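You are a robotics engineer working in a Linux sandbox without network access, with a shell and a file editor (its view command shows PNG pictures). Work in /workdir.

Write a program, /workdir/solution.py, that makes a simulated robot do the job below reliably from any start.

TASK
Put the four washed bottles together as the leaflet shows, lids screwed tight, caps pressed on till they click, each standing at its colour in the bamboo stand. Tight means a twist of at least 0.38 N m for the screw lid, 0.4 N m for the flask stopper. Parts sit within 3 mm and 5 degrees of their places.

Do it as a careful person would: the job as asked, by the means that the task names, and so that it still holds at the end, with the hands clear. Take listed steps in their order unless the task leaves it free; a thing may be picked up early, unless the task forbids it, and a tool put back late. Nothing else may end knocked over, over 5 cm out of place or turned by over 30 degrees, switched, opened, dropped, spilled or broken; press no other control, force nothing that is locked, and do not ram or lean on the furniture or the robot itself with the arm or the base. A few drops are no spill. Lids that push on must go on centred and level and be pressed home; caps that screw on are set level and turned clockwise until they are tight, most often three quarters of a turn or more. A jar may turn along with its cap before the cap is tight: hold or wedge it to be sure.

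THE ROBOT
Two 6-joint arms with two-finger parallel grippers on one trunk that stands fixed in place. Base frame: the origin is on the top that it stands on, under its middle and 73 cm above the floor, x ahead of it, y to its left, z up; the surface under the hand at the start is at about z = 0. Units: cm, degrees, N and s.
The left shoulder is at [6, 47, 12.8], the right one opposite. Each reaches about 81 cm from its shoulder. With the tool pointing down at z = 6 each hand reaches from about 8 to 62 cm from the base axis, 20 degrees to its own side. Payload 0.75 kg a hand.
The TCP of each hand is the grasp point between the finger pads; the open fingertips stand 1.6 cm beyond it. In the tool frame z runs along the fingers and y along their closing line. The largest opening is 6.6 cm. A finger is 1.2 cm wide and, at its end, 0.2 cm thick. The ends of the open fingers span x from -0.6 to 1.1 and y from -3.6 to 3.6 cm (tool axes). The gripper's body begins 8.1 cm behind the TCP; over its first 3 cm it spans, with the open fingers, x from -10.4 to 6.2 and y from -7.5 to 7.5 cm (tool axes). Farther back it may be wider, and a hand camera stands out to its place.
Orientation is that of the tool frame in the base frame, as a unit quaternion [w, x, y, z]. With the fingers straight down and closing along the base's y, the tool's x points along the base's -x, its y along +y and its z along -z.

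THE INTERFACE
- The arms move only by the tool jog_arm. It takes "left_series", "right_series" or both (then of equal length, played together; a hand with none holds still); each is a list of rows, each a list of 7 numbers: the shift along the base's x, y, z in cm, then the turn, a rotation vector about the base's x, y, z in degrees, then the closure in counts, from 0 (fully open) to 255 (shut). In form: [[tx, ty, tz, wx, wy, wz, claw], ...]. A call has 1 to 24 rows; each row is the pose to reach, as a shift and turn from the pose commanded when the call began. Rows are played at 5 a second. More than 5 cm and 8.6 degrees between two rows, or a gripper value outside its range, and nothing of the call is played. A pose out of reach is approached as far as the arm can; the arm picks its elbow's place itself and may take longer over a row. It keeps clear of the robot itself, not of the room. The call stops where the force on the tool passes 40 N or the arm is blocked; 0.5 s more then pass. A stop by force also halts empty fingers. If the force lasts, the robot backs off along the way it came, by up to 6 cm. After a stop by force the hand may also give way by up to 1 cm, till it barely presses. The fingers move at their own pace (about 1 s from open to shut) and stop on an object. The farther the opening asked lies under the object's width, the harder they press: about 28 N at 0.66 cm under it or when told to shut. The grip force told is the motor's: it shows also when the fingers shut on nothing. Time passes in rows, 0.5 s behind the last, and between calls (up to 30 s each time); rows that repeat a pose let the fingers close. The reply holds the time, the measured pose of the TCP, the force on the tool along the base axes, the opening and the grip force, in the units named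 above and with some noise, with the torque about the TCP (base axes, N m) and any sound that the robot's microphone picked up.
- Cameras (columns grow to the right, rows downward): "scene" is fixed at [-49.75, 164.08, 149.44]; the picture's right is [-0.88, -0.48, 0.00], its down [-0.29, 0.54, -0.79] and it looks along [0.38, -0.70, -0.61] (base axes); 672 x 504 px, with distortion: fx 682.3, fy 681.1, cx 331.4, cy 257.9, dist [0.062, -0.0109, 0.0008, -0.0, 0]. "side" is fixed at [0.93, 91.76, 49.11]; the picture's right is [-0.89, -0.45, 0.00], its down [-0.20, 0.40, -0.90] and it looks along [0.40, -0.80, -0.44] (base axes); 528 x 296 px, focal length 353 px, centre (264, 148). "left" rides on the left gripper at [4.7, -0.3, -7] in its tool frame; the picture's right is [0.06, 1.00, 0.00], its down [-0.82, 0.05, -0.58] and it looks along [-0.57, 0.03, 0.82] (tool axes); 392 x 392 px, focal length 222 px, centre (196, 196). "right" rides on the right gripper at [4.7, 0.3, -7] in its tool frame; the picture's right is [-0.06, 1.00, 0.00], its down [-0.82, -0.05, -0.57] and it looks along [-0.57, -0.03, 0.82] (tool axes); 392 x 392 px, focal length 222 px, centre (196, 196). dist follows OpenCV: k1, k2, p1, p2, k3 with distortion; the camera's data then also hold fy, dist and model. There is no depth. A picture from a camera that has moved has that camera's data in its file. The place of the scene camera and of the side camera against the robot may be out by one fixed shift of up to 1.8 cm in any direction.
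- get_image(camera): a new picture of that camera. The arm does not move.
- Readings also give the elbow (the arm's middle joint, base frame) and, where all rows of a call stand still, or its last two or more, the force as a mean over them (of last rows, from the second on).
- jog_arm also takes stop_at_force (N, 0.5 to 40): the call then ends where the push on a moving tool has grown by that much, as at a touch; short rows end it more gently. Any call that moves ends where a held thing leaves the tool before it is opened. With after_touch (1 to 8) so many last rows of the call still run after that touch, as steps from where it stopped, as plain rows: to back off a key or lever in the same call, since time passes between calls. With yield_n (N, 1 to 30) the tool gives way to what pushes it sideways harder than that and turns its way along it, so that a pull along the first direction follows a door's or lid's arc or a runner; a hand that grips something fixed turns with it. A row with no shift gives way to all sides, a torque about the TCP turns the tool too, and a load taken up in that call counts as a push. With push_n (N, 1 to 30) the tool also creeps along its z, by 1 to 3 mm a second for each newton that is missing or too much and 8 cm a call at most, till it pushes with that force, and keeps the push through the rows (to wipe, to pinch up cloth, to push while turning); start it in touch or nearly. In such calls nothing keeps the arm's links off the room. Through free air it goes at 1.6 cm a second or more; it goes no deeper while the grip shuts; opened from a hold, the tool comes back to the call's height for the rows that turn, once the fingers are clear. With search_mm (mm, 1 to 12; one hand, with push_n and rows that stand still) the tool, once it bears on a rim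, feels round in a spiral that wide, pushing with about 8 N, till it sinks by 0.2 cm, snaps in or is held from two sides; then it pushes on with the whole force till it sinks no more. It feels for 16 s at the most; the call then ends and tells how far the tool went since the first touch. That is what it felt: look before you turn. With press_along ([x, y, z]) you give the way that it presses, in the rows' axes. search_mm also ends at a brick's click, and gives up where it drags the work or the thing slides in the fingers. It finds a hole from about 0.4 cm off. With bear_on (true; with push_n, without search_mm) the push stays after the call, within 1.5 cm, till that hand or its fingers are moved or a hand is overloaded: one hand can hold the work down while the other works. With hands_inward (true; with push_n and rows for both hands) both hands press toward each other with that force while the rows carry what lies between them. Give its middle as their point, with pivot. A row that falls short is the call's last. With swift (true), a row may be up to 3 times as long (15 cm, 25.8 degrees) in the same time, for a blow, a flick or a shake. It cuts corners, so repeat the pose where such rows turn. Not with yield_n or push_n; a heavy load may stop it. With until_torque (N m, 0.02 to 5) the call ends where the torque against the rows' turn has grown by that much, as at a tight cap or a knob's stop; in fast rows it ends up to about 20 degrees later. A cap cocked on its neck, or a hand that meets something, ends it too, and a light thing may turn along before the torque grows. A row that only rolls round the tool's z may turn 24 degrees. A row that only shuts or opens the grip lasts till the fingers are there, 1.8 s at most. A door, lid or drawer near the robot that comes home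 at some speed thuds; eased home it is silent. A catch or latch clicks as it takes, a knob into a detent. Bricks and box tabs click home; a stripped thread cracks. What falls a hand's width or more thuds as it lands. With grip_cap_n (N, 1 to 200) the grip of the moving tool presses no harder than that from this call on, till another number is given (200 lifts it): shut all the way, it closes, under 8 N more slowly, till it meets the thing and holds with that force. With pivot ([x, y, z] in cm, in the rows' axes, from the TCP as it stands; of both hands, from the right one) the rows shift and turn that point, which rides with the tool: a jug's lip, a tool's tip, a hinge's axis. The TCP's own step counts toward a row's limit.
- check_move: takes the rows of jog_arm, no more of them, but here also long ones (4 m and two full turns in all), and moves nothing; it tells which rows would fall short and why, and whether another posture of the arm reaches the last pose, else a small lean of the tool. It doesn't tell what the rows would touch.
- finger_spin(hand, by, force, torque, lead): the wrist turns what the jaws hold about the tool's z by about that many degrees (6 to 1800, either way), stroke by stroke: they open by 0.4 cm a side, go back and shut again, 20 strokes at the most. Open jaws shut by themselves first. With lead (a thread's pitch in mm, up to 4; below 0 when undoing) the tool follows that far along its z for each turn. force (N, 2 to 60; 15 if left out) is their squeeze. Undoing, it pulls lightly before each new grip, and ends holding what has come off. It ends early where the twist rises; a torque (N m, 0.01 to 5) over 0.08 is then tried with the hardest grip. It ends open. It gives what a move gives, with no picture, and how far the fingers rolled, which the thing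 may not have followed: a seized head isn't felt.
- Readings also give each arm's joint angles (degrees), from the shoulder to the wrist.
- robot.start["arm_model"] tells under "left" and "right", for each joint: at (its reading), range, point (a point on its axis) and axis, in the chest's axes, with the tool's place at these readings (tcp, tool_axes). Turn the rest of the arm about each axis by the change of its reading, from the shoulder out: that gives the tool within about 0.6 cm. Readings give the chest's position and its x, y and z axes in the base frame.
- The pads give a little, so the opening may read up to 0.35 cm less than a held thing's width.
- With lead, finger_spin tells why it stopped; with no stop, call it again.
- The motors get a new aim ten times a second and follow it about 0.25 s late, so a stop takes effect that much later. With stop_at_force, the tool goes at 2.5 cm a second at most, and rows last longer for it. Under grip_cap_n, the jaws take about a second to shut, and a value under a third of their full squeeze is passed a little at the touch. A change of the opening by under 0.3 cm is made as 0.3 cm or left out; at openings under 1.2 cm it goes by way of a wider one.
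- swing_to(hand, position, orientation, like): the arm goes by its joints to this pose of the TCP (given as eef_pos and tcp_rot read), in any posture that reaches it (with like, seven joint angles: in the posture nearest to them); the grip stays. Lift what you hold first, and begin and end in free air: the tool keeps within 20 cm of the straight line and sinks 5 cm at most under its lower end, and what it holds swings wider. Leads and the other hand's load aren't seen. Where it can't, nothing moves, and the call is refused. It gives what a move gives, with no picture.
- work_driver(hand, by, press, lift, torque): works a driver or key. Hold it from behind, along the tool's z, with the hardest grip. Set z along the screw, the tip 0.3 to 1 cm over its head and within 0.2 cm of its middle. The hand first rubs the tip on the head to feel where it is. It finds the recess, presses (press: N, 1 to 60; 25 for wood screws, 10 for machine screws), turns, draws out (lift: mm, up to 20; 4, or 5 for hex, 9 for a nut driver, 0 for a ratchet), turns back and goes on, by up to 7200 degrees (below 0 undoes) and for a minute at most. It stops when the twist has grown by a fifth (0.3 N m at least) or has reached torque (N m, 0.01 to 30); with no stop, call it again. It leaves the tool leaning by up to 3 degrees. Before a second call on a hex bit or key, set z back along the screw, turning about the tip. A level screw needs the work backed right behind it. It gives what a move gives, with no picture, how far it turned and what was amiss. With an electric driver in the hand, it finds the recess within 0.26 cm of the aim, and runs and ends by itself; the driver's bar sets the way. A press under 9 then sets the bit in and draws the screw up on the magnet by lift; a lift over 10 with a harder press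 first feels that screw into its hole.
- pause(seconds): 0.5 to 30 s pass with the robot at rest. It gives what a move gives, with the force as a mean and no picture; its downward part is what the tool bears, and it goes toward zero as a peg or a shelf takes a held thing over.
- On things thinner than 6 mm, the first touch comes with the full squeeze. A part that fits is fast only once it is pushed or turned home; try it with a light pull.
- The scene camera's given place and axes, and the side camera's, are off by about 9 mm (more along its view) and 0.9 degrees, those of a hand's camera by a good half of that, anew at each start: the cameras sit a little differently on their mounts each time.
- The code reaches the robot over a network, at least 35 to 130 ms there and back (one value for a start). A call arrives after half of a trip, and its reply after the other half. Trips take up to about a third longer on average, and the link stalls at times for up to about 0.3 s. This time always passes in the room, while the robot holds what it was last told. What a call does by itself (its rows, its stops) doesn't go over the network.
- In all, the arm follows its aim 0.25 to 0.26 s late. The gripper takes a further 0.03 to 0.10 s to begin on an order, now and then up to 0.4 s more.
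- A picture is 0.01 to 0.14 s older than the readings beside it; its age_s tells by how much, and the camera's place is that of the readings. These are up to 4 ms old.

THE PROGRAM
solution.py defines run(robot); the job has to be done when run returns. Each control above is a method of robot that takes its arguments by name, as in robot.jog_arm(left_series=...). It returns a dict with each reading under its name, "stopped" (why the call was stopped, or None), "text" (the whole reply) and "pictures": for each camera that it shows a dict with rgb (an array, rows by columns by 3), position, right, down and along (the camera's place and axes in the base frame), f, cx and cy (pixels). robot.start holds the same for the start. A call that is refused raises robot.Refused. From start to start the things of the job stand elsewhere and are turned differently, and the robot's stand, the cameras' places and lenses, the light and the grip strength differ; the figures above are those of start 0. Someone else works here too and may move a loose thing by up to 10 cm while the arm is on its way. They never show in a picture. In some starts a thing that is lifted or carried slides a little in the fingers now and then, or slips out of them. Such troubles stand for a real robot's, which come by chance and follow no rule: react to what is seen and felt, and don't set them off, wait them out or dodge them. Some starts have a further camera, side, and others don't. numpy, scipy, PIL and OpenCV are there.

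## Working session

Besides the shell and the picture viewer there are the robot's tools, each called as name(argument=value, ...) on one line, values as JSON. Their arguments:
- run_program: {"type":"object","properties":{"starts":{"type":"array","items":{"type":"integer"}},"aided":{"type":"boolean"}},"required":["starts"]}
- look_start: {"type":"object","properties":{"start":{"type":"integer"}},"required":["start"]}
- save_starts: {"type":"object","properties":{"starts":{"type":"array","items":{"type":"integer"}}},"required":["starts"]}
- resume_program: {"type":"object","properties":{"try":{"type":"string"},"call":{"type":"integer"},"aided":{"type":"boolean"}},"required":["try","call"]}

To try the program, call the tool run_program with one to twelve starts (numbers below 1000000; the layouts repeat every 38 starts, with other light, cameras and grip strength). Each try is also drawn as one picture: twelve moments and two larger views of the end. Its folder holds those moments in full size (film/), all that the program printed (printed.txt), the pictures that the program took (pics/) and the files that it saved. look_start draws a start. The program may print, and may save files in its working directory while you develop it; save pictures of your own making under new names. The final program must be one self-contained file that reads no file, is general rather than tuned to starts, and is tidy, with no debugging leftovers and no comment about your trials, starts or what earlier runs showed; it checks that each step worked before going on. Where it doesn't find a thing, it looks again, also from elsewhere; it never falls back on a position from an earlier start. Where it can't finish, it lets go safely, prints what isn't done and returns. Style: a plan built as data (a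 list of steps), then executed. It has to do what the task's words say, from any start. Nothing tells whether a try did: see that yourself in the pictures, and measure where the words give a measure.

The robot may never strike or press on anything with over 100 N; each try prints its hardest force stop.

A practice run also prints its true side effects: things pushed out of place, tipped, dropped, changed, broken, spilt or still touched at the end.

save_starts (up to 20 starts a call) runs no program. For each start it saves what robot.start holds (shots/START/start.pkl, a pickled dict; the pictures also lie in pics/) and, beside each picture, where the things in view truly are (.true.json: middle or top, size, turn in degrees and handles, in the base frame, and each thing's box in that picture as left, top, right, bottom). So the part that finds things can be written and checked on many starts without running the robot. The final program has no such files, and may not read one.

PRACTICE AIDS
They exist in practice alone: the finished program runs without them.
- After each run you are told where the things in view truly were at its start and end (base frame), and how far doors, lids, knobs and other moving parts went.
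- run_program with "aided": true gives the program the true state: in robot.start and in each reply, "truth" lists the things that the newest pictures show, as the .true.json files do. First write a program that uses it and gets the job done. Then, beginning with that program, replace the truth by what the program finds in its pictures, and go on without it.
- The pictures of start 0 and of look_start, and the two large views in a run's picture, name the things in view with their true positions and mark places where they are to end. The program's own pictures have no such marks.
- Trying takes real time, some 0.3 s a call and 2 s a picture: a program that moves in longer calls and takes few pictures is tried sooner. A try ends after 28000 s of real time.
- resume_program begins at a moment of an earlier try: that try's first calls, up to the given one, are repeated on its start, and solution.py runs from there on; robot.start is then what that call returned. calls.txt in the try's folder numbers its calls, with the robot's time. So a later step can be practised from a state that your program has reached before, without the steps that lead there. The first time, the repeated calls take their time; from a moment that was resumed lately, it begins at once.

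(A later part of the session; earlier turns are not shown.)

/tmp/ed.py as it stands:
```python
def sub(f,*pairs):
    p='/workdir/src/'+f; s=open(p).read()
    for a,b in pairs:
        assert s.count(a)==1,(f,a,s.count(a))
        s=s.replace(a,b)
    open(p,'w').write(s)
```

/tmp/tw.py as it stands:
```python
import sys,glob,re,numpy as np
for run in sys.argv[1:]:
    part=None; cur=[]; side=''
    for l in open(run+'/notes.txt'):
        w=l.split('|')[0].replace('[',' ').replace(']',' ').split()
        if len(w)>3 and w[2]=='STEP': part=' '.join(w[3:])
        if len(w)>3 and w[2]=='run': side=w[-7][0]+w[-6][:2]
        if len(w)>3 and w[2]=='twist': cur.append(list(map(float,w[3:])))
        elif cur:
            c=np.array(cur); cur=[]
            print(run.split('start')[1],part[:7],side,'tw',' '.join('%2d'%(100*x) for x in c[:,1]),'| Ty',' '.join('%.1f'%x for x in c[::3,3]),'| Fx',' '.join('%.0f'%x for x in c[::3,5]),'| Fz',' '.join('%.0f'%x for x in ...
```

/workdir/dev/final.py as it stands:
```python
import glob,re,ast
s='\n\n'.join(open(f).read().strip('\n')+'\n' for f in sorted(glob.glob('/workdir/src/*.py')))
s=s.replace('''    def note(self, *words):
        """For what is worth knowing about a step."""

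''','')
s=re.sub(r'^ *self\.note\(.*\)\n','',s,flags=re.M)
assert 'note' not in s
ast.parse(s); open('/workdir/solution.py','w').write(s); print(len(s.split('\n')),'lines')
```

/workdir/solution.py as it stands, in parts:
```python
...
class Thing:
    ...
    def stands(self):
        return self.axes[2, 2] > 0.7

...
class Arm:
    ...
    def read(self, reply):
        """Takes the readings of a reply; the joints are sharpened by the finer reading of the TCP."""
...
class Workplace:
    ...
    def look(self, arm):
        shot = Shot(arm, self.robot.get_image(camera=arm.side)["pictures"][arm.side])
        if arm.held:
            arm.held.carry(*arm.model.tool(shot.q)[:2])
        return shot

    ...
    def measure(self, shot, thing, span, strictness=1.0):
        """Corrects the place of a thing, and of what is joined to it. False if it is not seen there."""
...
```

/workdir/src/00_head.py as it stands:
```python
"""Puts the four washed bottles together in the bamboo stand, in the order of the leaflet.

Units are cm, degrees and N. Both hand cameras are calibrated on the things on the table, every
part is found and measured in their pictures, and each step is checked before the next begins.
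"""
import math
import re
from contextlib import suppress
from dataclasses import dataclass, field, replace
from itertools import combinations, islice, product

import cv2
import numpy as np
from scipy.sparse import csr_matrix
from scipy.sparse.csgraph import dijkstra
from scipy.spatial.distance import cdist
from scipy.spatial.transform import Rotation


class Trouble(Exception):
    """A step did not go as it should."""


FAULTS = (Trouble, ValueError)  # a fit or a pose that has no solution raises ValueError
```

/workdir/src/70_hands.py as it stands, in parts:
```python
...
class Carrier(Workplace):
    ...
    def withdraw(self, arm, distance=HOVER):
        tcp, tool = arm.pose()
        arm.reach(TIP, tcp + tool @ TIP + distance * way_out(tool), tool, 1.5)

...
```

```bash
cd /workdir; cat src/80_job.py
```

```text
# --------------------------------------------------------------------------- putting the bottles together

@dataclass(frozen=True)
class Step:
    action: str
    part: str
    base: str
    depth: float  # how far the part's foot ends under the top of its base


PLAN = [
    Step("insert", "infuser bottle", "stand", 2.6),
    Step("insert", "mixer bottle", "stand", 2.6),
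    Step("insert", "tea flask", "stand", 2.6),
    Step("insert", "filter bottle", "stand", 2.6),
    Step("insert", "filter holder", "filter bottle", 7.0),
    Step("insert", "tea basket", "tea flask", 6.0),
    Step("sink", "wire ball", "mixer bottle", 14.6),
    Step("insert", "fruit basket", "infuser bottle", 8.5),
    Step("insert", "carbon filter", "filter holder", 3.6),
    Step("insert", "strainer", "mixer bottle", 1.4),
    Step("insert", "pip sieve", "fruit basket", 0.9),
    Step("recheck", "carbon filter", "filter holder", 3.6),
    Step("screw", "yellow lid", "filter bottle", 1.25),
    Step("recheck", "tea basket", "tea flask", 6.0),
    Step("screw", "stopper", "tea flask", 1.25),
    Step("recheck", "strainer", "mixer bottle", 1.4),
    Step("screw", "blue lid", "mixer bottle", 1.25),
    Step("recheck", "pip sieve", "fruit basket", 0.9),
    Step("screw", "green lid", "infuser bottle", 1.25),
    Step("click", "yellow cap", "yellow lid", 1.5),
    Step("click", "red cup", "stopper", 2.95),
    Step("click", "blue cap", "blue lid", 1.5),
    Step("click", "green cap", "green lid", 1.5),
]
THREAD_START = 0.8  # how far a lid sinks over its neck before it is turned
TIGHT = 0.66  # N m as read at the wrist, which leaves well over 0.4 after the joints' friction
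PRESSES = (8, 14, 19, 24, 29, 34)
LID_LIFT = 4.3  # from the grip on a lid to where the open fingers can swing over it
EDGE_RISE = 0.05 * UP  # of a bottle, for each degree that it tips over the edge of its foot
FINGERTIP = np.array([0.22, 0.0, 1.6])
CLICKS = {"click", "snap"}
ATTEMPTS = 6
# Offsets (in the direction of its swing, and across that) at which a part is tried on its opening.
FEELS = np.array([(along + row % 2 / 2, 0.9 * row) for row in range(-2, 3) for along in range(-4, 5)])
FEEL_STEPS = {"insert": 0.3, "screw": 0.2, "click": 0.17}  # the unit of these offsets


class Job(Carrier):
    """Carries out the steps of the plan."""

    def base_of(self, step):
        return self.parts.get(step.base, self.stand)

    def mouth(self, step):
        """The middle of the opening or spout that a step's part goes to."""
        if step.base == "stand":
            return self.stand.to_world(self.stand.shape.hole(self.parts[step.part].colour)) + step.depth * UP
        return self.parts[step.base].top()

    def stack(self, step):
        """What the part of a step comes to touch or pass closely."""
        if step.base == "stand":
            return []
        return [part for part in self.parts.values() if part.base and part.bottle() is self.parts[step.base].bottle()]

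    def headroom(self, step):
        return max([part.top()[2] - self.mouth(step)[2] for part in self.stack(step)] + [0])

    def vantage(self, arm, axes, above, marks):
        """Joints near those that hold the part at above, from which the camera sees much of one of the marks.

        Returns them and that mark, which is None if none shows well.
        """
        best, hold = (-np.inf, None, None), arm.held
        others = [thing for thing in self.room.things if thing.at is not None]
        for back, aside in [(back, aside) for back in (0, 3, 6, 9, 13) for aside in (0, -3, 3, -6, 6)]:
            q = arm.model.joints(above + np.cross(axes[:, 1], UP) * -back + axes[:, 1] * aside - axes @ hold.at, axes)
            if in_range(q) and (back == aside == 0 or self.room.clearance(arm, q, hold=hold)[0] > 1.2):
                view = View(arm.model, q, arm.width)
                hold.carry(*arm.model.tool(q)[:2])
                for k, mark in enumerate(marks):
                    points = visible_outline(view, mark, others)[0]
                    nearness = np.exp(-(np.linalg.norm(points - above, axis=1) / 12) ** 2).sum()
                    worth = min(nearness, 70) * (0.4 if k else 1)
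                    worth += 20 * (len(points) > 25) - 2.5 * math.hypot(back, aside)
                    best = max(best, (worth, q, mark if len(points) > 25 else None), key=lambda item: item[0])
        if best[1] is None:
            raise Trouble(f"the {hold.thing.name} cannot be brought to its place")
        return best[1:]

    def present(self, step, lowest, gap):
        """Fetches the part and holds it upright, its foot gap over the middle of the mouth."""
        part, base = self.parts[step.part], self.base_of(step)
        sunk = self.stand.at[2]
        for member in self.rack():
            member.at = member.at - sunk * UP
        high = self.headroom(step) + 2.2
        arm, axes = self.fetch(part, self.mouth(step) - lowest * UP, lowest + high, self.stack(step))
        marks = self.rack() if base is self.stand else [base, *self.stack(step)]
        q, mark = self.vantage(arm, arm.held.upright(axes), self.mouth(step) + high * UP, marks)
        self.go(arm, q)
        shot = self.look(arm)
        seen = self.measure_held(arm, shot)
        if mark:
            self.lock_rack(shot, self.rack(), 1.2)
            self.lock_rack(shot, self.stack(step) or [mark], 0.4)
            if not self.measure(shot, mark, 0.2):
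                raise Trouble(f"the {mark.name} is not seen at its place")
        for height, pace in ((high - 1, 2.0), (gap, 1.0)):
            arm.reach(arm.held.at, self.mouth(step) + height * UP, arm.held.upright(axes), pace)
            arm.settle(arm.held.at, self.mouth(step) + height * UP, arm.held.upright(axes), 0.15, 0.3, 3)
            self.check(arm)
        shot = self.look(arm)
        if self.measure_held(arm, shot) < 0.68 * seen:
            raise Trouble(f"the {part.name} has shifted in the fingers")
        self.measure(shot, base, 0.3)
        arm.settle(arm.held.at, self.mouth(step) + gap * UP, arm.held.upright(axes), 0.07, 0.25, 5)
        self.check(arm)
        return arm, arm.held.upright(axes)

    def lower(self, arm, step, axes, depth, offset=0.0):
        """Lowers the held part's foot to this depth under the mouth; returns by how much it stays above that."""
        goal = self.mouth(step) - depth * UP + offset
        arm.reach(arm.held.at, goal, arm.held.upright(axes), 0.8)
        self.check(arm)
        arm.held.carry(*arm.pose())
        self.note("lower", step.part, arm.held.thing.at - goal, arm.force)
        return arm.held.thing.at[2] - goal[2]

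    def seat(self, step):
        """Takes a step's part as part of the rack from now on."""
        part = self.parts[step.part]
        part.base, part.at, part.axes = self.base_of(step), self.mouth(step) - step.depth * UP, np.eye(3)

    def is_seated(self, shot, step):
        """Whether this picture shows a step's part upright at its place."""
        part = self.parts[step.part]
        self.measure(shot, self.base_of(step), 0.8)
        others = [thing for thing in self.room.things if thing.at is not None and thing is not part]
        probe = replace(part)
        match = lock(shot, [probe], others, 0.8)
        share = fit([shot], probe, others, np.diag([.3, .3, .4, 3, 3, 0])[:5], probe.top(), (3, 2, 1.5))[1]
        self.note("inspect", part.name, probe.top() - part.top(), lean(probe.axes), match, share, shot, probe)
        return match > 0.2 and share > 0.35 and np.abs(probe.top() - part.top()).max() < 0.7 and lean(probe.axes) < 6

    def looks_seated(self, step):
        return any(self.is_seated(shot, step) for shot in self.looks_at(self.parts[step.part].top()))

    def leave(self, arm, step):
        """Lets the part go, and checks in a picture that it has got to its place."""
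        self.let_go(arm)
        self.seat(step)
        if not self.is_seated(self.look(arm), step):
            self.confirm(step)

    def confirm(self, step):
        """Looks at a step's part from several sides, and searches the table for it if it is not seen at its place."""
        if not self.looks_seated(step):
            self.doubt(step, "is not seen to sit right", everywhere=True)

    def doubt(self, step, reason, everywhere):
        """Searches the table for a part that was not confirmed at its place; if it is not there, it is left."""
        part = self.parts[step.part]
        self.find_again(part, everywhere)
        if part.at is not None:
            raise Trouble(f"the {part.name} fell off")
        self.seat(step)
        print(f"The {part.name} {reason}.")

    def feel_in(self, arm, step, axes, depth):
        """Feels with the held part's foot for its opening or spout, and returns the offset at which it went home.

        A lid or cap whose rim is caught swings in the fingers, and that shows on which side its place lies.
        """
        frame = np.array([unit(np.cross(axes[:, 1], UP)), axes[:, 1]]) * FEEL_STEPS[step.action]
        costs = np.hypot(0.8 * FEELS[:, 0], FEELS[:, 1])
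        for attempt in range(16):
            k, before = costs.argmin(), arm.held
            offset, level, costs[k] = FEELS[k] @ frame, before.upright(axes), np.inf
            if lean(level @ axes.T) > 15:
                break
            if attempt:
                arm.reach(before.at, self.mouth(step) + offset + 0.5 * UP, level, 1.0)
                arm.settle(before.at, self.mouth(step) + offset + 0.5 * UP, level, 0.07, 0.25, 4)
            left = self.lower(arm, step, axes, depth, offset)
            if left > 0.3:
                self.measure_held(arm, self.look(arm))
            swing = spin_of(arm.held.axes @ before.axes.T)[1]
            self.note("feel", FEELS[k], left, swing)
            if left < 0.55 and lean(arm.held.thing.axes) < 8:
                return offset
            if abs(swing) > 0.8 and step.action != "insert":
                costs += min(abs(swing) / 2, 2) * ((FEELS[:, 0] - FEELS[k, 0]) * swing >= 0)
        raise Trouble(f"the {step.part} does not go in")

    def insert(self, step):
        """Lowers a part into its opening as far as the fingers can follow, and lets it go."""
        if self.parts[step.part].base is None:
            depth = min(step.depth - 0.1, self.parts[step.part].shape.grip - 0.15)
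            arm, axes = self.present(step, depth, 0.55)
            offset = self.feel_in(arm, step, axes, 1.0) if depth > 1.3 else np.zeros(3)
            if self.lower(arm, step, axes, depth, offset) > 0.6:
                raise Trouble(f"the {step.part} does not go down to its seat")
            self.leave(arm, step)

    def recheck(self, step):
        """Looks whether a part that was put in earlier is still there, and puts it in again if it has come off."""
        if self.parts[step.part].base:
            self.confirm(step)
        self.insert(step)

    def sink(self, step):
        """Lets a part go at the mouth of its bottle, and listens for it to land."""
        arm, axes = self.present(step, 0, 0.4)
        self.lower(arm, step, axes, 0)
        arm.heard.clear()
        self.let_go(arm)
        self.seat(step)
        if "thud" not in arm.heard:
            self.doubt(step, "was not heard to land", everywhere=False)

    def stacked_with(self, part):
        return [other for other in self.parts.values() if other.base and other.bottle() is part.bottle()]

    def best_stroke(self, part, longest, wedge=np.zeros(3)):
        """The arm and its tool axes, ten degrees apart, for the best clockwise turn of a lid, up to longest degrees.

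        The turn must also be possible with the bottle leaning by the rotation vector wedge.
        """
        best, foot, turns = (0, None, None), part.bottle().at, np.arange(150, -151, -10)
        for arm, tilt in product(self.arms, range(0, 41, 4)):
            axes = tool_axes(heading(arm.side, part.at) + turns, tilt)
            tcp = part.at + grip_point(part.shape, tilt) - axes @ TIP
            q = np.array([arm.model.joints(foot + (tcp - foot) @ spin(wedge).T, spin(wedge) @ axes),
                          arm.model.joints(tcp, axes), arm.model.joints(tcp + LID_LIFT * UP, axes)])
            good = (in_range(q) & (q[..., 2] > 36) & (np.abs(q[..., 3:]) < [70, 110, 150]).all(-1)).all(0)
            good[1:] &= np.abs(np.diff(q, axis=1)).max((0, 2)) < 25
            safety = np.zeros(len(turns))
            if good.any():
                gaps = self.room.clearance(arm, q[:, good].reshape(-1, 6), OPEN, ignore=self.stacked_with(part))
                safety[good] = np.interp(gaps.reshape(3, -1).min(0), [-1, 0.1, 0.5, 1.2], [0.001, 0.1, 0.55, 1])
            for first, last in combinations(range(len(turns)), 2):
                degrees = turns[first] - turns[last]
                aside = abs(turns[first] + turns[last])
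                worth = (degrees - aside / 100) * (1 - tilt / 70) * safety[first:last + 1].min()
                if degrees <= longest and worth > best[0]:
                    best = worth, arm, axes[first:last + 1]
        if best[1] is None:
            raise Trouble(f"the {part.name} cannot be turned")
        return best[1:]

    def grip_lid(self, arm, part, axes):
        """Brings the fingers down round a lid that sits on its bottle, and shuts them."""
        up = part.axes[:, 2]
        inside = part.axes @ grip_point(part.shape, lean(part.axes.T @ axes))
        (tcp, tool), above = arm.pose(), part.at + inside + LID_LIFT * up
        if arm.claw:
            self.free_hand(arm)
        if np.linalg.norm(tcp + tool @ TIP - above) < 1.0 and abs(lean(tool) - lean(axes)) < 3:
            ends = [(bearing(frame) - heading(arm.side, part.at) + 180) % 360 - 180 for frame in (tool, axes)]
            arm.follow([self.joints_for(arm, TIP, above, about(2, yaw) @ axes)
                        for yaw in np.linspace(ends[0] - ends[1], 0, 12)[1:]])
        else:
            self.go(arm, self.joints_for(arm, TIP, above, axes))
        if not self.measure(self.look(arm), part, 0.6, 0.75):
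            raise Trouble(f"the {part.name} is not seen on its bottle")
        for height, within, level in ((3.2, 0.15, 0.5), (0, 0.13, 0.3)):
            arm.reach(TIP, part.at + inside + height * up, axes, 1.0)
            arm.settle(TIP, part.at + inside + height * up, axes, within, level, 3)
        self.check(arm)
        arm.set_width(0)
        if abs(arm.width - part.shape.width + 0.1) > 0.5:
            raise Trouble(f"the fingers missed the {part.name}")

    def release_lid(self, arm, middle, axes):
        arm.set_width(OPEN)
        axes = about(2, bearing(arm.pose()[1]) - bearing(axes)) @ axes
        arm.reach(TIP, middle + LID_LIFT * UP, axes, 1.5)
        arm.settle(TIP, middle + LID_LIFT * UP, axes, 0.5, 0.5, 3)

    def run_down(self, part):
        """Gives a lid one clockwise stroke, pressing on it so that the bottle stays. Returns the degrees turned."""
        arm, stroke = self.best_stroke(part, 160)
        self.grip_lid(arm, part, stroke[0])
        (tcp, tool), path, degrees = arm.pose(), [arm.q] * 2, 10 * (len(stroke) - 1)
        for angle in np.linspace(0, degrees, int(degrees / 7.6) + 2)[1:]:
            path.append(arm.model.refine(path[-1], TIP, tcp + tool @ TIP, about(2, -angle) @ tool, 1.0))
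        arm.play(path, push_n=11, press_along=DOWN)
        self.check(arm)
        self.note("run down", part.name, arm.side, lean(tool), degrees, arm.torque[2], arm.pose()[0] + arm.pose()[1] @ TIP - tcp - tool @ TIP)
        self.note("T", arm, part)
        self.press(arm, 2, 3)
        self.release_lid(arm, tcp + tool @ TIP, stroke[0])
        return degrees

    @staticmethod
    def rock(arm, foot, middle, axes, turns, force):
        """Presses on a gripped lid and takes it through these turns, from upright, about the bottle's foot."""
        path = [arm.q]
        for turn in spin(turns):
            path.append(arm.model.refine(path[-1], TIP, foot + turn @ (middle - foot), turn @ axes, 1.0))
        arm.play(path[1:], push_n=force, press_along=DOWN)

    def wedging_plan(self, part, most, other_way):
        """The hinge about which to lean a lid's bottle across the stand, and the arm and stroke for that.

        A lid's twist swings the soft arm anticlockwise about its shoulder, which should not undo the lean.
        """
        nearer = -np.sign(self.stand.axes[0, 1]) * self.stand.axes[:, 1]
        hinge = np.cross(UP, nearer)
        arm, stroke = self.best_stroke(part, 70, hinge * most)
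        if (unit(np.cross(UP, part.at - SHOULDER[arm.side])) @ nearer < -0.72) != other_way:
            with suppress(Trouble):
                return -hinge, *self.best_stroke(part, 70, -hinge * most)
        return hinge, arm, stroke

    def tighten(self, part, most, other_way):
        """Leans the bottle by up to most degrees, so that it jams in its hole, and turns its lid. True if tight."""
        hinge, arm, stroke = self.wedging_plan(part, most, other_way)
        self.note("wedging", arm.side, hinge, len(stroke), lean(stroke[0]))
        self.grip_lid(arm, part, stroke[0])
        foot, middle, tool, gripped = part.bottle().at, arm.point(TIP), arm.pose()[1], arm.width
        leaning, twist = 9.0, 0.0
        self.rock(arm, foot, middle, tool, np.outer([0, 0, 0.2, 0.4, 0.6, 0.8, 1], leaning * hinge), 12)
        for _ in range(2 * len(stroke) - 2):
            self.check(arm)
            if twist > TIGHT or arm.width < gripped - 0.15:
                break
            more = min(0.6, most - leaning) if twist < 0.5 else 0.0
            leaning += more
            axis = spin(hinge * leaning) @ UP
            arm.jog([np.r_[0, 0, 0, more * hinge - 5 * axis]], pivot=list(foot - arm.pose()[0]))
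            twist = (arm.torque + np.cross(arm.pose()[1] @ -TIP, arm.force) / 100) @ axis
            self.note("  twist", leaning, twist, arm.torque, arm.force)
        self.note("T", arm, part)
        arm.forget_lag(arm.q)
        axes = about(2, bearing(spin(-hinge * leaning) @ arm.pose()[1]) - bearing(tool)) @ tool
        self.rock(arm, foot, middle, axes, np.outer([8, 6, 4, 2, 0, 0], hinge), 3)
        self.release_lid(arm, middle, stroke[0])
        return twist > TIGHT

    def wedge_of(self, part):
        """The rotation vector by which the bottle under a lid is seen to lean; zero if that is not seen."""
        foot, guesses = part.bottle().at, [(0.25, np.zeros(3))]
        others = [thing for thing in self.room.standing() if thing not in self.stacked_with(part)]
        for shot in islice(self.looks_at(part.top()), 1):
            for turn in [np.zeros(3), *about(2, np.arange(0, 360, 36)) @ [10, 0, 0]]:
                probe = replace(part)
                probe.shift(np.r_[EDGE_RISE * np.linalg.norm(turn), turn], foot)
                guesses.append((lock(shot, [probe], others, 1.2), np.degrees(np.cross(UP, unit(probe.at - foot)))))
        self.note("wedge", *[guess[0] for guess in guesses], max(guesses, key=lambda guess: guess[0])[1])
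        return max(guesses, key=lambda guess: guess[0])[1]

    def straighten(self, part):
        """Sets the bottle under a lid upright, if it sticks leaning in its hole."""
        wedge, foot, stack = self.wedge_of(part), part.bottle().at, self.stacked_with(part)
        if np.linalg.norm(wedge) < 5:
            return
        arm, stroke = self.best_stroke(part, 10, wedge)
        middle = part.at + grip_point(part.shape, lean(stroke[0]))
        try:
            for member in stack:
                member.shift(np.r_[EDGE_RISE * np.linalg.norm(wedge), wedge], foot)
            self.grip_lid(arm, part, spin(wedge) @ stroke[0])
            self.rock(arm, foot, middle, stroke[0], np.outer([0.8, 0.6, 0.4, 0.2, 0, 0], wedge), 3)
            self.release_lid(arm, middle, stroke[0])
        finally:
            for step in PLAN:
                if self.parts[step.part] in stack:
                    self.seat(step)
        self.find_rack()

    def screw(self, step):
        """Sets a lid level on the thread of its bottle, runs it down and tightens it."""
        part, turned = self.parts[step.part], 0
        if part.base is None:
            arm, axes = self.present(step, THREAD_START, 0.5)
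            self.feel_in(arm, step, axes, THREAD_START + 0.1)
            self.press(arm, 5)
            self.note("set on", arm.held.thing.at - self.mouth(step))
            self.leave(arm, replace(step, depth=THREAD_START))
        while turned < 470:
            turned += self.run_down(part)
        for attempt, most in enumerate(np.linspace(12.5, 15, 8)):
            if self.tighten(part, most, attempt % 3 == 2):
                break
            self.run_down(part)
        else:
            print(f"The {part.name} was not felt to get tight.")
        self.seat(step)

    def press_home(self, arm, step, point, axes, forces):
        """Presses harder and harder, a point of the tool frame kept over the mouth. True once a click is heard."""
        for force in forces:
            centred = np.r_[self.mouth(step)[:2], arm.point(point)[2]]
            self.press(arm, force, 4, arm.model.refine(arm.q, point, centred, axes))
            self.note("press", step.part, force, arm.point(point) - self.mouth(step), arm.force)
            if arm.heard & CLICKS or arm.point(point)[2] < self.mouth(step)[2] - step.depth - 0.3:
                break
        self.press(arm, 2, 4)
        return bool(arm.heard & CLICKS)

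    def press_with_tips(self, step):
        """Presses on the middle of a cap with shut fingers. True if it is heard to click."""
        part = self.parts[step.part]
        foot = part.top() - part.shape.grip * UP
        options = [(cost, arm, axes) for arm in self.arms
                   for cost, axes in zip(*self.grips(arm, part, foot, 3, self.stack(step)))]
        _, arm, axes = min(options, key=lambda option: option[0])
        self.go(arm, self.joints_for(arm, FINGERTIP, part.top() + 2.5 * UP, axes))
        if not self.measure(self.look(arm), part, 0.8):
            raise Trouble(f"the {part.name} is not seen at its place")
        arm.set_width(0)
        arm.reach(FINGERTIP, part.top() + 0.6 * UP, axes, 1.0)
        arm.settle(FINGERTIP, part.top() + 0.6 * UP, axes, 0.15, 0.3, 3)
        arm.heard.clear()
        clicked = self.press_home(arm, step, FINGERTIP, axes, PRESSES)
        self.withdraw(arm)
        arm.set_width(OPEN)
        return clicked

    def click(self, step):
        """Presses a cap on till it is heard to click."""
        if self.parts[step.part].base is None:
            arm, axes = self.present(step, step.depth, 0.5)
            arm.heard.clear()
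            self.feel_in(arm, step, axes, 1.0)
            self.lower(arm, step, axes, step.depth - 0.4)
            clicked = self.press_home(arm, step, arm.held.at, arm.held.upright(axes), PRESSES[:4])
            self.leave(arm, step)
            if clicked:
                return
        if not self.press_with_tips(step):
            print(f"The {step.part} was not heard to click.")

    def recover(self, step):
        """After a trouble: empties the hands, and finds out where the stand and the step's part are now."""
        part = self.parts[step.part]
        for arm in self.arms:
            self.free_hand(arm)
        near = part.at
        if part.base is None:
            part.at = None
        self.find_rack()
        topmost = max(self.stack(step), key=lambda member: member.top()[2], default=self.stand)
        if topmost.name in SCREWED:
            self.straighten(topmost)
        if near is not None and np.linalg.norm((near - self.mouth(step))[:2]) < 2.5:
            self.seat(step)
            if self.looks_seated(step):
                return
        part.at = near
        self.find_again(part)

    def carry_out(self, step):
        """Does one step, and begins it anew after a trouble."""
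        actions = {"insert": self.insert, "sink": self.sink, "recheck": self.recheck, "screw": self.screw,
                   "click": self.click}
        for attempt in range(ATTEMPTS):
            try:
                if attempt:
                    self.recover(step)
                return actions[step.action](step)
            except FAULTS as trouble:
                print(f"Trouble: {trouble}.")
                self.note("TROUBLE", trouble)
        raise Trouble(f"gave up on the {step.part}")

    def finish(self):
        """Leaves both hands empty and well clear of everything."""
        for arm in self.arms:
            try:
                self.free_hand(arm)
                self.travel(arm, self.polar(arm, *PARKED))
            except FAULTS as trouble:
                print(f"Trouble: {trouble}.")


def run(robot):
    job, steps = Job(robot), list(PLAN)
    try:
        job.survey()
        while steps:
            job.carry_out(steps[0])
            steps.pop(0)
    except FAULTS as trouble:
        print(f"Stopping: {trouble}.")
    job.finish()
    for step in steps:
        print(f"Not done: {step.action} {step.part} ({step.base}).")
    if not steps:
        print("All steps are done.")
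```

resume_program(try="045_start93", call=419, aided=true)

```text
start 93: the program ran to its end; ended at 990 s after 292 calls; force stops 0; side effects: none; picture: runs/046_start93/film.png
truly, at the start (base frame, cm): bamboo bottle stand middle [40.5, 5.8, 1.7], turned -88.0 degrees; infuser bottle middle [56.3, 31.4, 8.0], turned 77.0 degrees; fruit basket middle [43.5, -20.1, 4.9], turned 43.0 degrees; pip sieve middle [30.7, -3.1, 1.3], turned 140.0 degrees; mixer bottle middle [53.5, -40.8, 7.5], turned -151.0 degrees; wire mixing ball middle [22.6, -4.4, 1.8], turned -98.0 degrees; strainer middle [44.2, -38.6, 1.3], turned -66.0 degrees; tea flask middle [60.5, 40.7, 8.3], turned 54.0 degrees; tea basket middle [24.6, 41.7, 3.6], turned -149.0 degrees; filter bottle middle [57.1, -23.5, 8.5], turned 62.0 degrees; filter holder middle [10.3, 19.1, 4.1], turned -168.0 degrees; carbon filter middle [35.1, -29.0, 2.6], turned 128.0 degrees; screw lid middle [34.2, -21.0, 2.3], turned -170.0 degrees; spout cap middle [23.8, 22.0, 1.0], turned -97.0 degrees; screw lid middle [35.7, 34.3, 2.2], turned -32.0 degrees; spout cap middle [20.8, -15.4, 1.0], turned 100.0 degrees
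truly, at the end (base frame, cm): bamboo bottle stand middle [40.6, 5.8, 1.7], turned -89.0 degrees; infuser bottle middle [40.4, 19.3, 8.8], turned 4.0 degrees; fruit basket middle [40.4, 19.3, 13.1], turned 61.0 degrees; pip sieve middle [40.5, 19.3, 18.3], turned 157.0 degrees; mixer bottle middle [40.6, 10.4, 8.3], turned -148.0 degrees; wire mixing ball middle [41.2, 10.1, 3.0], turned -160.0 degrees; tea flask middle [40.9, 1.4, 9.1], turned -89.0 degrees; tea basket middle [40.8, 1.4, 14.9], turned 160.0 degrees; filter bottle middle [41.2, -7.7, 9.3], turned -21.0 degrees; filter holder middle [41.2, -7.7, 14.9], turned 50.0 degrees; carbon filter middle [41.3, -7.7, 18.0], turned 45.0 degrees; screw lid middle [40.4, 19.3, 17.8], turned 103.0 degrees; spout cap middle [23.8, 22.0, 1.0], turned -97.0 degrees; screw lid middle [40.6, 10.4, 16.7], turned 172.0 degrees; spout cap middle [20.8, -15.4, 1.0], turned 100.0 degrees; flask stopper middle [40.9, 1.4, 17.4], turned 14.0 degrees
```

```bash
cd /workdir; python3 /tmp/tw.py runs/046_start93 | head -40; grep -E "wedging|TROUBLE|== state" runs/046_start93/notes.txt; cat runs/046_start93/printed.txt | tail -5
```

```text
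93 stopper l32 tw 61 94 | Ty 0.1 | Fx 2 | Fz 18
93 blue li l3. tw 23 33 41 57 69 | Ty 0.1 -0.1 | Fx -8 -9 | Fz 13 13
93 green l l4. tw 35 46 28 19 42 81 | Ty 0.3 0.1 | Fx 4 4 | Fz 16 16
 510  707.4 wedging left [-0.03 1.00 -0.00] 7 32.00
== state 15b call 523 cpu 4
== state 16b call 525 cpu 4
 595  825.2 wedging left [-0.03 1.00 -0.00] 8 8.00
== state 17b call 611 cpu 7
== state 18b call 613 cpu 7
 694  968.5 wedging left [0.03 -1.00 0.00] 8 0.00
== state 19b call 711 cpu 11
```

```bash
cd /workdir; grep -vE "^ *[0-9]+ +[0-9.]+ (measure|lock|fit)" runs/046_start93/notes.txt | cut -c1-220 | head -120
```

```text
 420  569.9 STEP stopper
 420  569.9 plan stopper 5.16 right 24.00 None
 427  582.1 gripped stopper 4.87 5.00 [-0.01 -0.05 -0.15]
 429  583.8 held stopper [-0.07 -0.00 -0.03] [-0.02 0.20 0.01] 0.92 
 431  588.4 held stopper [0.02 0.01 -0.02] [-0.02 0.27 0.01] 0.87 
 431  588.4 rack [-0.02 0.22 0.00]
 431  588.4 rack [-0.05 -0.08 0.00]
 434  591.0 held stopper [-0.00 -0.00 -0.00] [-0.02 0.27 0.01] 0.87 
 438  595.2 lower stopper [-0.04 -0.10 0.18] [8.10 9.60 3.70]
 438  595.2 feel [0.00 0.00] 0.18 0.00
 439  596.2 set on [0.03 0.06 -0.77]
 442  599.1 inspect stopper [0.03 0.05 0.02] 1.01 0.65 0.87 
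 450  617.2 run down stopper left 31.95 100 0.10 [-0.15 -0.29 -0.13]
 451  617.2   t - | tea fl [40.9, 1.2, 9.1] y2 t1 | stand [40.6, 5.8, 1.7] y-88 t0
 461  634.3 run down stopper left 28.20 90 0.10 [-0.16 -0.24 -0.07]
 462  634.3   t - | tea fl [41.0, 1.1, 9.1] y-2 t1 | stand [40.6, 5.8, 1.7] y-88 t0
 472  651.3 run down stopper left 28.01 90 0.10 [-0.24 -0.29 -0.08]
 473  651.3   t - | tea fl [41.0, 1.1, 9.1] y-3 t1 | stand [40.6, 5.8, 1.7] y-88 t0
 483  668.1 run down stopper left 28.08 90 0.10 [-0.18 -0.26 -0.09]
 484  668.1   t - | tea fl [41.0, 1.1, 9.1] y-5 t0 | stand [40.6, 5.8, 1.7] y-88 t0
 494  685.2 run down stopper left 28.03 90 0.14 [-0.24 -0.25 -0.07]
 495  685.2   t - | tea fl [41.0, 1.1, 9.1] y-8 t0 | stand [40.6, 5.8, 1.7] y-88 t0
 505  702.4 run down stopper left 32.32 90 0.33 [-0.18 -0.38 0.04]
 506  702.4   t - | tea fl [41.1, 1.1, 9.1] y-84 t2 | stand [40.6, 5.8, 1.7] y-88 t0
 510  707.4 wedging left [-0.03 1.00 -0.00] 7 32.00
 517  718.3   twist 9.60 0.61 [0.62 0.10 0.50] [1.90 -2.40 17.60]
 518  719.1   twist 9.60 0.94 [0.54 0.10 0.85] [1.90 -2.10 17.90]
 519  719.1   t - | tea fl [42.5, 1.3, 9.4] y-88 t12 | stand [40.6, 5.8, 1.8] y-88 t2
== state 15b call 523 cpu 4
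 523  724.7 STEP strainer
 525  726.7 inspect strainer [0.01 0.05 0.05] 2.19 0.69 0.90 | true [0.90 0.15 -0.14] tilt 0 yaw -20.0
== state 16b call 525 cpu 4
 525  726.7 STEP blue lid
 525  726.7 plan blue lid 0.14 left 8.00 None
 531  735.2 gripped blue lid 5.63 5.80 [-0.14 0.10 -0.15]
 533  736.6 held blue lid [-0.00 0.00 0.06] [-0.01 0.61 0.00] 0.72 | true [0.90 0.22 0.02] tilt 0 yaw -33.0
 535  740.4 held blue lid [0.03 -0.01 -0.02] [0.11 0.13 -0.02] 0.70 | true [0.88 0.23 0.07] tilt 0 yaw -56.0
 535  740.4 rack [0.02 0.02 0.00]
 535  740.4 rack [-0.05 -0.05 0.00]
 540  744.5 held blue lid [0.02 -0.00 -0.00] [0.03 0.17 -0.00] 0.70 | true [0.93 0.25 0.07] tilt 1 yaw -56.0
 546  750.2 lower blue lid [0.06 0.01 -0.01] [7.60 -7.30 1.20]
 546  750.2 feel [0.00 0.00] -0.01 0.00
 547  751.2 set on [0.09 -0.03 -0.92]
 550  754.1 inspect blue lid [-0.01 0.03 -0.24] 0.36 0.34 0.67 | true [0.96 0.22 -0.03] tilt 0 yaw -56.0
 556  764.8 run down blue lid left 4.23 120 0.13 [-0.06 0.06 -0.32]
 557  764.8   t blue l [40.8, 10.2, 17.1] y-176 t0 | mixer  [40.8, 10.1, 8.3] y-100 t0 | stand [40.6, 5.8, 1.7] y-88 t0
 567  783.3 run down blue lid left 4.25 120 0.09 [-0.16 0.05 -0.28]
 568  783.3   t blue l [40.9, 10.2, 16.9] y65 t0 | mixer  [40.9, 10.2, 8.3] y-101 t0 | stand [40.6, 5.8, 1.7] y-88 t0
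 578  801.7 run down blue lid left 3.79 120 0.09 [-0.13 0.02 -0.34]
 579  801.7   t blue l [40.9, 10.2, 16.8] y-56 t0 | mixer  [40.9, 10.2, 8.3] y-102 t0 | stand [40.6, 5.8, 1.7] y-88 t0
 590  820.5 run down blue lid left 3.94 110 0.26 [-0.03 0.03 -0.24]
 591  820.5   t blue l [40.9, 10.2, 16.7] y-163 t0 | mixer  [40.9, 10.2, 8.3] y-136 t0 | stand [40.6, 5.8, 1.7] y-88 t0
 595  825.2 wedging left [-0.03 1.00 -0.00] 8 8.00
 602  836.9   twist 9.60 0.23 [0.28 0.07 0.18] [-7.60 7.60 13.40]
 603  837.7   twist 10.20 0.33 [0.30 0.03 0.28] [-6.70 6.60 14.00]
 604  838.7   twist 10.80 0.41 [0.26 -0.20 0.36] [-7.70 6.90 12.70]
 605  839.5   twist 11.40 0.58 [0.26 -0.13 0.53] [-9.40 7.30 12.60]
 606  840.3   twist 11.40 0.69 [0.24 -0.14 0.65] [-7.80 7.50 12.00]
 607  840.3   t - | mixer  [42.2, 10.3, 8.7] y-146 t14 | stand [40.6, 5.8, 1.7] y-88 t0
== state 17b call 611 cpu 7
 611  845.7 STEP pip sieve
 613  847.4 inspect pip sieve [0.00 0.04 -0.18] 0.07 0.50 0.67 | true [0.85 0.22 -0.03] tilt 0 yaw -149.0
== state 18b call 613 cpu 7
 613  847.4 STEP green lid
 613  847.4 plan green lid 3.24 right 8.00 [20.00 -3.00 0.00]
 622  861.0 gripped green lid 5.40 5.60 [-0.11 0.04 -0.08]
 624  862.4 held green lid [0.00 0.01 -0.04] [0.00 0.32 -0.00] 0.63 | true [0.87 0.17 -0.00] tilt 1 yaw -171.0
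 626  865.5 held green lid [0.01 -0.00 0.00] [0.05 0.15 -0.01] 0.68 | true [0.92 0.14 -0.04] tilt 1 yaw -141.0
 628  868.2 set down green lid [19.97 -2.92 0.37] 0.27
 631  870.8 plan green lid 0.13 left 8.00 None
 638  884.8 gripped green lid 5.49 5.60 [-0.08 -0.08 -0.07]
 640  886.2 held green lid [0.14 -0.01 -0.05] [0.22 0.82 -0.03] 0.67 | true [0.96 0.23 0.04] tilt 0 yaw -141.0
 642  890.4 held green lid [0.01 -0.00 -0.01] [0.02 -0.06 -0.00] 0.69 | true [0.91 0.22 0.02] tilt 1 yaw -107.0
 642  890.4 rack [-0.18 0.10 0.00]
 642  890.4 rack [0.14 -0.05 0.00]
 645  893.6 held green lid [0.03 -0.00 -0.02] [0.03 0.13 -0.00] 0.68 | true [0.93 0.23 0.06] tilt 1 yaw -107.0
 647  895.9 lower green lid [0.08 0.08 0.05] [1.80 -1.40 2.70]
 647  895.9 feel [0.00 0.00] 0.05 0.00
 648  896.9 set on [0.06 0.03 -1.02]
 651  899.5 inspect green lid [-0.00 0.02 -0.24] 0.25 0.36 0.64 | true [0.95 0.16 0.05] tilt 0 yaw -107.0
 657  910.0 run down green lid left 0.15 120 0.12 [-0.26 0.05 -0.16]
 658  910.0   t green  [40.6, 19.4, 18.2] y134 t1 | infuse [40.6, 19.3, 8.8] y53 t1 | stand [40.6, 5.8, 1.7] y-89 t0
 668  928.3 run down green lid left 0.13 120 0.10 [-0.24 -0.01 -0.15]
 669  928.3   t green  [40.3, 19.3, 18.1] y14 t1 | infuse [40.5, 19.3, 8.8] y51 t1 | stand [40.6, 5.8, 1.7] y-89 t0
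 679  946.5 run down green lid left 0.28 120 0.07 [-0.22 0.03 -0.12]
 680  946.5   t green  [40.3, 19.4, 17.9] y-106 t1 | infuse [40.5, 19.3, 8.8] y45 t1 | stand [40.6, 5.8, 1.7] y-89 t0
 689  963.8 run down green lid left 4.14 120 0.16 [-0.21 -0.07 -0.13]
 690  963.8   t green  [40.6, 19.4, 17.8] y134 t1 | infuse [40.5, 19.3, 8.8] y26 t1 | stand [40.6, 5.8, 1.7] y-89 t0
 694  968.5 wedging left [0.03 -1.00 0.00] 8 0.00
 701  980.1   twist 9.60 0.35 [0.16 0.34 0.38] [4.50 -3.50 15.90]
 702  980.9   twist 10.20 0.46 [0.12 0.40 0.49] [3.80 -4.40 16.80]
 703  981.7   twist 10.80 0.29 [0.21 0.21 0.33] [3.40 -3.90 16.30]
 704  982.5   twist 11.40 0.19 [0.33 0.13 0.26] [3.60 -3.00 15.70]
 705  983.3   twist 12.00 0.42 [0.16 0.36 0.46] [4.10 -3.10 17.10]
 706  984.1   twist 12.50 0.81 [-0.02 0.03 0.82] [3.10 -1.20 14.00]
 707  984.1   t green  [37.4, 19.1, 17.9] y107 t12 | infuse [39.2, 19.2, 9.1] y8 t12 | stand [40.6, 5.8, 1.7] y-89 t0
== state 19b call 711 cpu 11
```

```bash
cd /workdir; cat src/70_hands.py
```

```text
# --------------------------------------------------------------------------- taking and carrying

TILTS = np.array([-24, -12, 0, 8, 16, 24, 32, 40, 47])
TURNS = np.array([0, 15, -15, 30, -30, 45, -45, 60, -60, 75, -75, 90, -90, 120, -120])
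WAISTS = (0.58, 0.74, 0.42)  # where along its length a part that lies is gripped
HOVER = 5.0
DOWN = [0.0, 0.0, -1.0]


def grip_point(shape, tilt):
    """Where the point between the pads lies in a thing that is taken with this tilt."""
    return np.multiply.outer(shape.grip + 0.3 * np.cos(np.radians(tilt)) + 0.5 * np.abs(np.sin(np.radians(tilt))), UP)


def opening(width):
    return min(OPEN, width + 2.2)


def way_out(axes):
    """The direction in which open fingers leave a thing: between straight up and back along the tool."""
    return unit(UP - axes[..., 2])


class Carrier(Workplace):
    """Takes parts from the table, and passes them from one arm to the other by a free spot."""

    def __init__(self, robot):
        super().__init__(robot)
        self.failed_grips = []  # the arm, the part as it stood and the tool axes of each
        self.last_grip = None

    def pose_costs(self, arm, tips, axes, width, rise, ignore, hold=None):
        """How awkward each of these tool poses is, with the way out of it and a rise; infinite if it is not free."""
        tcp = tips - axes @ TIP
        lifts = [0 * axes[:, 2], HOVER / 2 * way_out(axes), HOVER * way_out(axes), rise * UP]
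        q = np.array([arm.model.joints(tcp + lift, axes) for lift in lifts])
        good = in_range(q).all(0) & (np.abs(q - q[0]).max((0, 2)) < 60) & (q[..., 2] > 30).all(0)
        costs = np.full(len(axes), np.inf)
        if good.any():
            q = q[:, good]
            gaps = self.room.clearance(arm, q.reshape(-1, 6), opening(width), hold, ignore, low=True)
            gap = gaps.reshape(4, -1).min(0)
            costs[good] = (np.abs(q[0, :, 3]) / 40 + np.maximum(55 - q[..., 2].min(0), 0) / 7
                           + np.maximum(20 - np.abs(q[..., 4]).min(0), 0) / 10
                           + np.maximum(2 - gap, 0) ** 2 + np.where(gap < 0.2, np.inf, 0))
        for tried_by, part, tried in self.failed_grips:
            near = (tried_by is arm) & (np.linalg.norm(tips - part.middle(), axis=-1) < 3 + part.shape.height / 2)
            costs += 8 * near * (np.linalg.norm(spin_of(axes @ tried.T), axis=1) < 20)
        return costs

    def grips(self, arm, part, foot, rise, ignore=()):
        """For each tilt, the cost and the axes of the best tool pose for a part that stands at foot."""
        tilt, turn = (grid.ravel() for grid in np.meshgrid(TILTS, TURNS, indexing="ij"))
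        axes = tool_axes(heading(arm.side, foot) + turn, tilt)
        costs = self.pose_costs(arm, foot + grip_point(part.shape, tilt), axes, part.shape.width, rise, [part, *ignore])
        costs += np.abs(tilt - 8) / 14 + np.abs(turn) / 70
        best = costs.reshape(len(TILTS), -1).argmin(1) + np.arange(len(TILTS)) * len(TURNS)
        return costs[best], axes[best]

    def carry_plan(self, part, foot, rise, ignore):
        """How to get a part to foot: an arm, its axes at the part and at the end, and a spot if that is halfway."""
        takes = [self.grips(arm, part, part.at, 3) for arm in self.arms]
        leaves = [self.grips(arm, part, foot, rise, ignore) for arm in self.arms]
        costs = np.array([take[0] + leave[0] for take, leave in zip(takes, leaves)])
        k, tilt = np.unravel_index(costs.argmin(), costs.shape)
        best = costs.min(), self.arms[k], takes[k][1][tilt], leaves[k][1][tilt], None
        for cost, spot in self.spots(part, self.arms, 52) if best[0] > 9 else ():
            between = [self.grips(arm, part, spot, 3) for arm in self.arms]
            costs = np.array([take[0] + stop[0] for take, stop in zip(takes, between)])
            cost += 3 + costs.min() + min((stop[0] + leave[0]).min() for stop, leave in zip(between, leaves))
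            if cost < best[0]:
                k, tilt = np.unravel_index(costs.argmin(), costs.shape)
                best = cost, self.arms[k], takes[k][1][tilt], between[k][1][tilt], spot
        self.note("plan", part.name, best[0], best[1].side, lean(best[2]), best[4])
        if best[0] == np.inf:
            raise Trouble(f"the {part.name} cannot be reached")
        return best[1:]

    def spots(self, part, arms, reach):
        """Free spots on the table, with a cost, about within reach of these arms, where a part may be set down."""
        shoulders = np.array([SHOULDER[arm.side][:2] for arm in arms])
        places = self.room.free_places([24, shoulders[:, 1].mean() / 2], 26, 1.0, [part])
        places = places[(places[:, 1] > self.room.span[0] + 6) & (places[:, 1] < self.room.span[1] - 6)]
        away = cdist(places[:, :2], shoulders).max(1)
        room = np.minimum(self.room.distance(places + UP, [part]), self.room.from_posts(places, TRUNK) - 2)
        room -= part.shape.radius
        costs = np.maximum(4.5 - room, 0) ** 2 / 2 + (np.maximum(away - reach, 0) + np.maximum(30 - away, 0)) / 6
        costs[room < 1.3] = np.inf
        spots = []
        while len(spots) < 7 and costs.min() < np.inf:
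            spots.append((costs.min(), places[costs.argmin()]))
            costs[np.linalg.norm(places - spots[-1][1], axis=1) < 4.5] = np.inf
        return spots

    def righting_plan(self, part):
        """How to stand up a part that lies: an arm, a point on its axis, the tool axes there, and both at a free spot.

        Where no grip allows that, the part is laid down at the spot, within easier reach.
        """
        best, turns = (np.inf,), np.arange(0, 360, 20)
        lengthwise = math.degrees(math.atan2(part.axes[1, 2], part.axes[0, 2]))
        axes = tool_axes(lengthwise + np.array([[0], [180]]), np.arange(-60, 61, 12)).reshape(-1, 3, 3)
        postures = [(0, replace(part, at=np.zeros(3), axes=about(2, turn))) for turn in turns]
        postures += [(15, part.laid(turn)) for turn in turns]
        for arm in self.arms:
            rests = [(cost + extra, replace(posture, at=posture.at + spot))
                     for cost, spot in self.spots(part, [arm], 42) for extra, posture in postures]
            for share in WAISTS if rests else ():
                inside = share * part.shape.height * UP
                tip, width = part.to_world(inside), part.shape.width_at(inside[2])
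                takes = self.pose_costs(arm, tip, axes, width, 3, [part])
                takes += 6 * (1 + axes[:, 2, 2]) + 6 * abs(share - WAISTS[0])
                for k in np.flatnonzero(takes < best[0]):
                    hold = Hold.of(part, tip - axes[k] @ TIP, axes[k], width)
                    ends = np.array([rest.axes for _, rest in rests]) @ hold.axes.T
                    tips = np.array([rest.to_world(inside) for _, rest in rests])
                    costs = self.pose_costs(arm, tips, ends, width, 3, [], hold)
                    costs += takes[k] + 6 * (1 + ends[:, 2, 2]) + [cost for cost, _ in rests]
                    if costs.min() < best[0]:
                        best = costs.min(), arm, inside, axes[k], rests[costs.argmin()][1], ends[costs.argmin()]
        if best[0] == np.inf:
            raise Trouble(f"the {part.name} lies where it cannot be taken")
        self.note("righting", part.name, best[0], best[1].side, best[2], best[3][:, 2], best[4].at, best[4].axes[:, 2], best[5][:, 2])
        return best[1:]

    def joints_for(self, arm, point, goal, axes):
        return arm.model.refine(arm.model.joints(goal - axes @ point, axes), point, goal, axes)

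    def take(self, arm, part, inside, axes):
        """Grips a part on the table at a point of its axis, and lifts it. False if it has to be tried anew."""
        width, out = part.shape.width_at(inside[2]), way_out(axes)
        self.last_grip = arm, replace(part), axes
        self.get_clear(arm)
        if abs(arm.width - opening(width)) > 0.3:
            arm.set_width(opening(width))
        self.go(arm, self.joints_for(arm, TIP, part.to_world(inside) + HOVER * out, axes))
        if not self.measure(self.look(arm), part, 1.4):
            self.find_again(part)
            return False
        before = part.to_world(inside) + (min(part.shape.height - inside[2] + 0.9, 3) if part.stands() else 3.5) * out
        arm.reach(TIP, before, axes)
        arm.settle(TIP, before, axes, 0.2, 0.4, 3)
        arm.reach(TIP, part.to_world(inside), axes, 1.2)
        for _ in range(3):
            self.check(arm)
            arm.settle(TIP, part.to_world(inside), axes, 0.12, 0.12, 4)
            if not self.measure(self.look(arm), part, 0.5) and part.stands():
                self.withdraw(arm)
                self.find_again(part)
                return False
            miss = np.abs(part.to_world(inside) - arm.point(TIP)).max()
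            if miss < 0.17:
                break
        if miss > 0.35:
            self.failed_grips.append(self.last_grip)
            self.withdraw(arm)
            return False
        arm.set_width(0)
        self.note("gripped", part.name, arm.width, width, (part.to_world(inside) - arm.point(TIP)) @ axes)
        if abs(arm.width - width + 0.1) > 0.7:
            self.failed_grips.append(self.last_grip)
            raise Trouble(f"the fingers missed the {part.name}")
        arm.held = Hold.of(part, *arm.pose(), width)
        arm.held.at[1] -= (arm.held.at + arm.held.axes @ inside)[1]
        arm.reach(TIP, arm.point(TIP) + 3 * UP, axes, 1.5)
        self.check(arm)
        self.measure_held(arm, self.look(arm))
        return True

    def withdraw(self, arm, distance=HOVER):
        tcp, tool = arm.pose()
        arm.reach(TIP, tcp + tool @ TIP + distance * way_out(tool), tool, 1.5)

    def get_clear(self, arm):
        """Backs a hand off whatever it is close to; what it holds goes straight up."""
        for _ in range(6):
            if self.room.clearance(arm, arm.q, hold=arm.held)[0] > 0.6:
                break
            tcp, tool = arm.pose()
            arm.reach(TIP, tcp + tool @ TIP + 2 * (UP if arm.held else way_out(tool)), tool, 1.2)

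    def free_hand(self, arm):
        """Gets a hand empty and clear of everything; a part that it still holds goes back to where it was taken."""
        if arm.has_lost():
            arm.held.carry(*arm.pose())
            arm.held = None
            self.withdraw(arm)
        elif arm.held:
            self.failed_grips.append(self.last_grip)
            self.get_clear(arm)
            self.set_down(arm, *self.last_grip[1:])
        elif arm.claw == 255 and arm.width > 1:
            arm.set_width(OPEN)
            self.withdraw(arm)
        self.get_clear(arm)
        if arm.claw:
            arm.set_width(OPEN)

    def let_go(self, arm):
        """Opens the fingers and backs them off the part."""
        tcp, tool = arm.pose()
        arm.held.carry(tcp, tool)
        arm.set_width(opening(arm.held.width))
        arm.held = None
        clear = tcp + tool @ TIP + HOVER * way_out(tool)
        arm.reach(TIP, clear, tool, 1.5)
        arm.settle(TIP, clear, tool, 0.8, 0.6, 3)

    def press(self, arm, force, rows=2, q=None):
        arm.play([arm.q if q is None else q] * rows, push_n=force, press_along=DOWN)
        self.check(arm)
        if arm.held:
            arm.held.carry(*arm.pose())

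    def set_down(self, arm, rest, axes):
        """Puts the held part on the table, in the place and posture of rest."""
        part, axis = arm.held.thing, rest.axes[:, 2]
        self.go(arm, self.joints_for(arm, arm.held.at, rest.at + 3 * UP, arm.held.upright(axes, axis)))
        self.measure_held(arm, self.look(arm))
        arm.reach(arm.held.at, rest.at + 0.3 * UP, arm.held.upright(axes, axis), 1.2)
        self.press(arm, 2)
        self.note("set down", part.name, part.at, lean(part.axes))
        self.let_go(arm)
        part.at, part.axes = np.r_[part.at[:2], rest.at[2]], rest.axes
        found = self.measure(self.look(arm), part, 1.0)
        self.get_clear(arm)
        if not found:
            self.find_again(part)

    def fetch(self, part, foot, rise, ignore):
        """Gets a part into the hand that can put it at foot. Returns that arm and its axes there."""
        for _ in range(8):
            if part.at is None:
                raise Trouble(f"the {part.name} was not found")
            if part.stands():
                arm, taking, leaving, spot = self.carry_plan(part, foot, rise, ignore)
                inside, rest = grip_point(part.shape, lean(taking)), None if spot is None else replace(part, at=spot)
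            else:
                arm, inside, taking, rest, leaving = self.righting_plan(part)
            if self.take(arm, part, inside, taking):
                if rest is None:
                    return arm, leaving
                self.set_down(arm, rest, leaving)
        raise Trouble(f"the {part.name} could not be taken")
```

```bash
cd /workdir; python3 - <<'E'
exec(open('/tmp/ed.py').read())
sub('70_hands.py',("""            if not self.measure(self.look(arm), part, 0.5) and part.stands():
                self.withdraw(arm)
""","""            if not self.measure(self.look(arm), part, 0.5) and part.stands():
                self.failed_grips.append(self.last_grip)
                self.withdraw(arm)
"""))
E
python3 dev/final.py; wc -l solution.py; awk 'length>120' solution.py | head; diff dev/final_v2.py solution.py; python3 -c "import solution"
```

```text
2328 lines
2327 solution.py
7a8
> from contextlib import suppress
1747a1749
>                 self.failed_grips.append(self.last_grip)
2144,2146c2146,2152
<     def tighten(self, part, most):
<         """Leans the bottle by up to most degrees, so that it jams in its hole, and turns its lid. True if tight."""
<         hinge = np.cross(UP, -np.sign(self.stand.axes[0, 1]) * self.stand.axes[:, 1])
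---
>     def wedging_plan(self, part, most, other_way):
>         """The hinge about which to lean a lid's bottle across the stand, and the arm and stroke for that.
> 
>         A lid's twist swings the soft arm anticlockwise about its shoulder, which should not undo the lean.
>         """
>         nearer = -np.sign(self.stand.axes[0, 1]) * self.stand.axes[:, 1]
>         hinge = np.cross(UP, nearer)
2147a2154,2161
>         if (unit(np.cross(UP, part.at - SHOULDER[arm.side])) @ nearer < -0.72) != other_way:
>             with suppress(Trouble):
>                 return -hinge, *self.best_stroke(part, 70, -hinge * most)
>         return hinge, arm, stroke
> 
>     def tighten(self, part, most, other_way):
>         """Leans the bottle by up to most degrees, so that it jams in its hole, and turns its lid. True if tight."""
>         hinge, arm, stroke = self.wedging_plan(part, most, other_way)
2207,2208c2221,2222
<         for most in np.linspace(12.5, 15, 8):
<             if self.tighten(part, most):
---
>         for attempt, most in enumerate(np.linspace(12.5, 15, 8)):
>             if self.tighten(part, most, attempt % 3 == 2):
```

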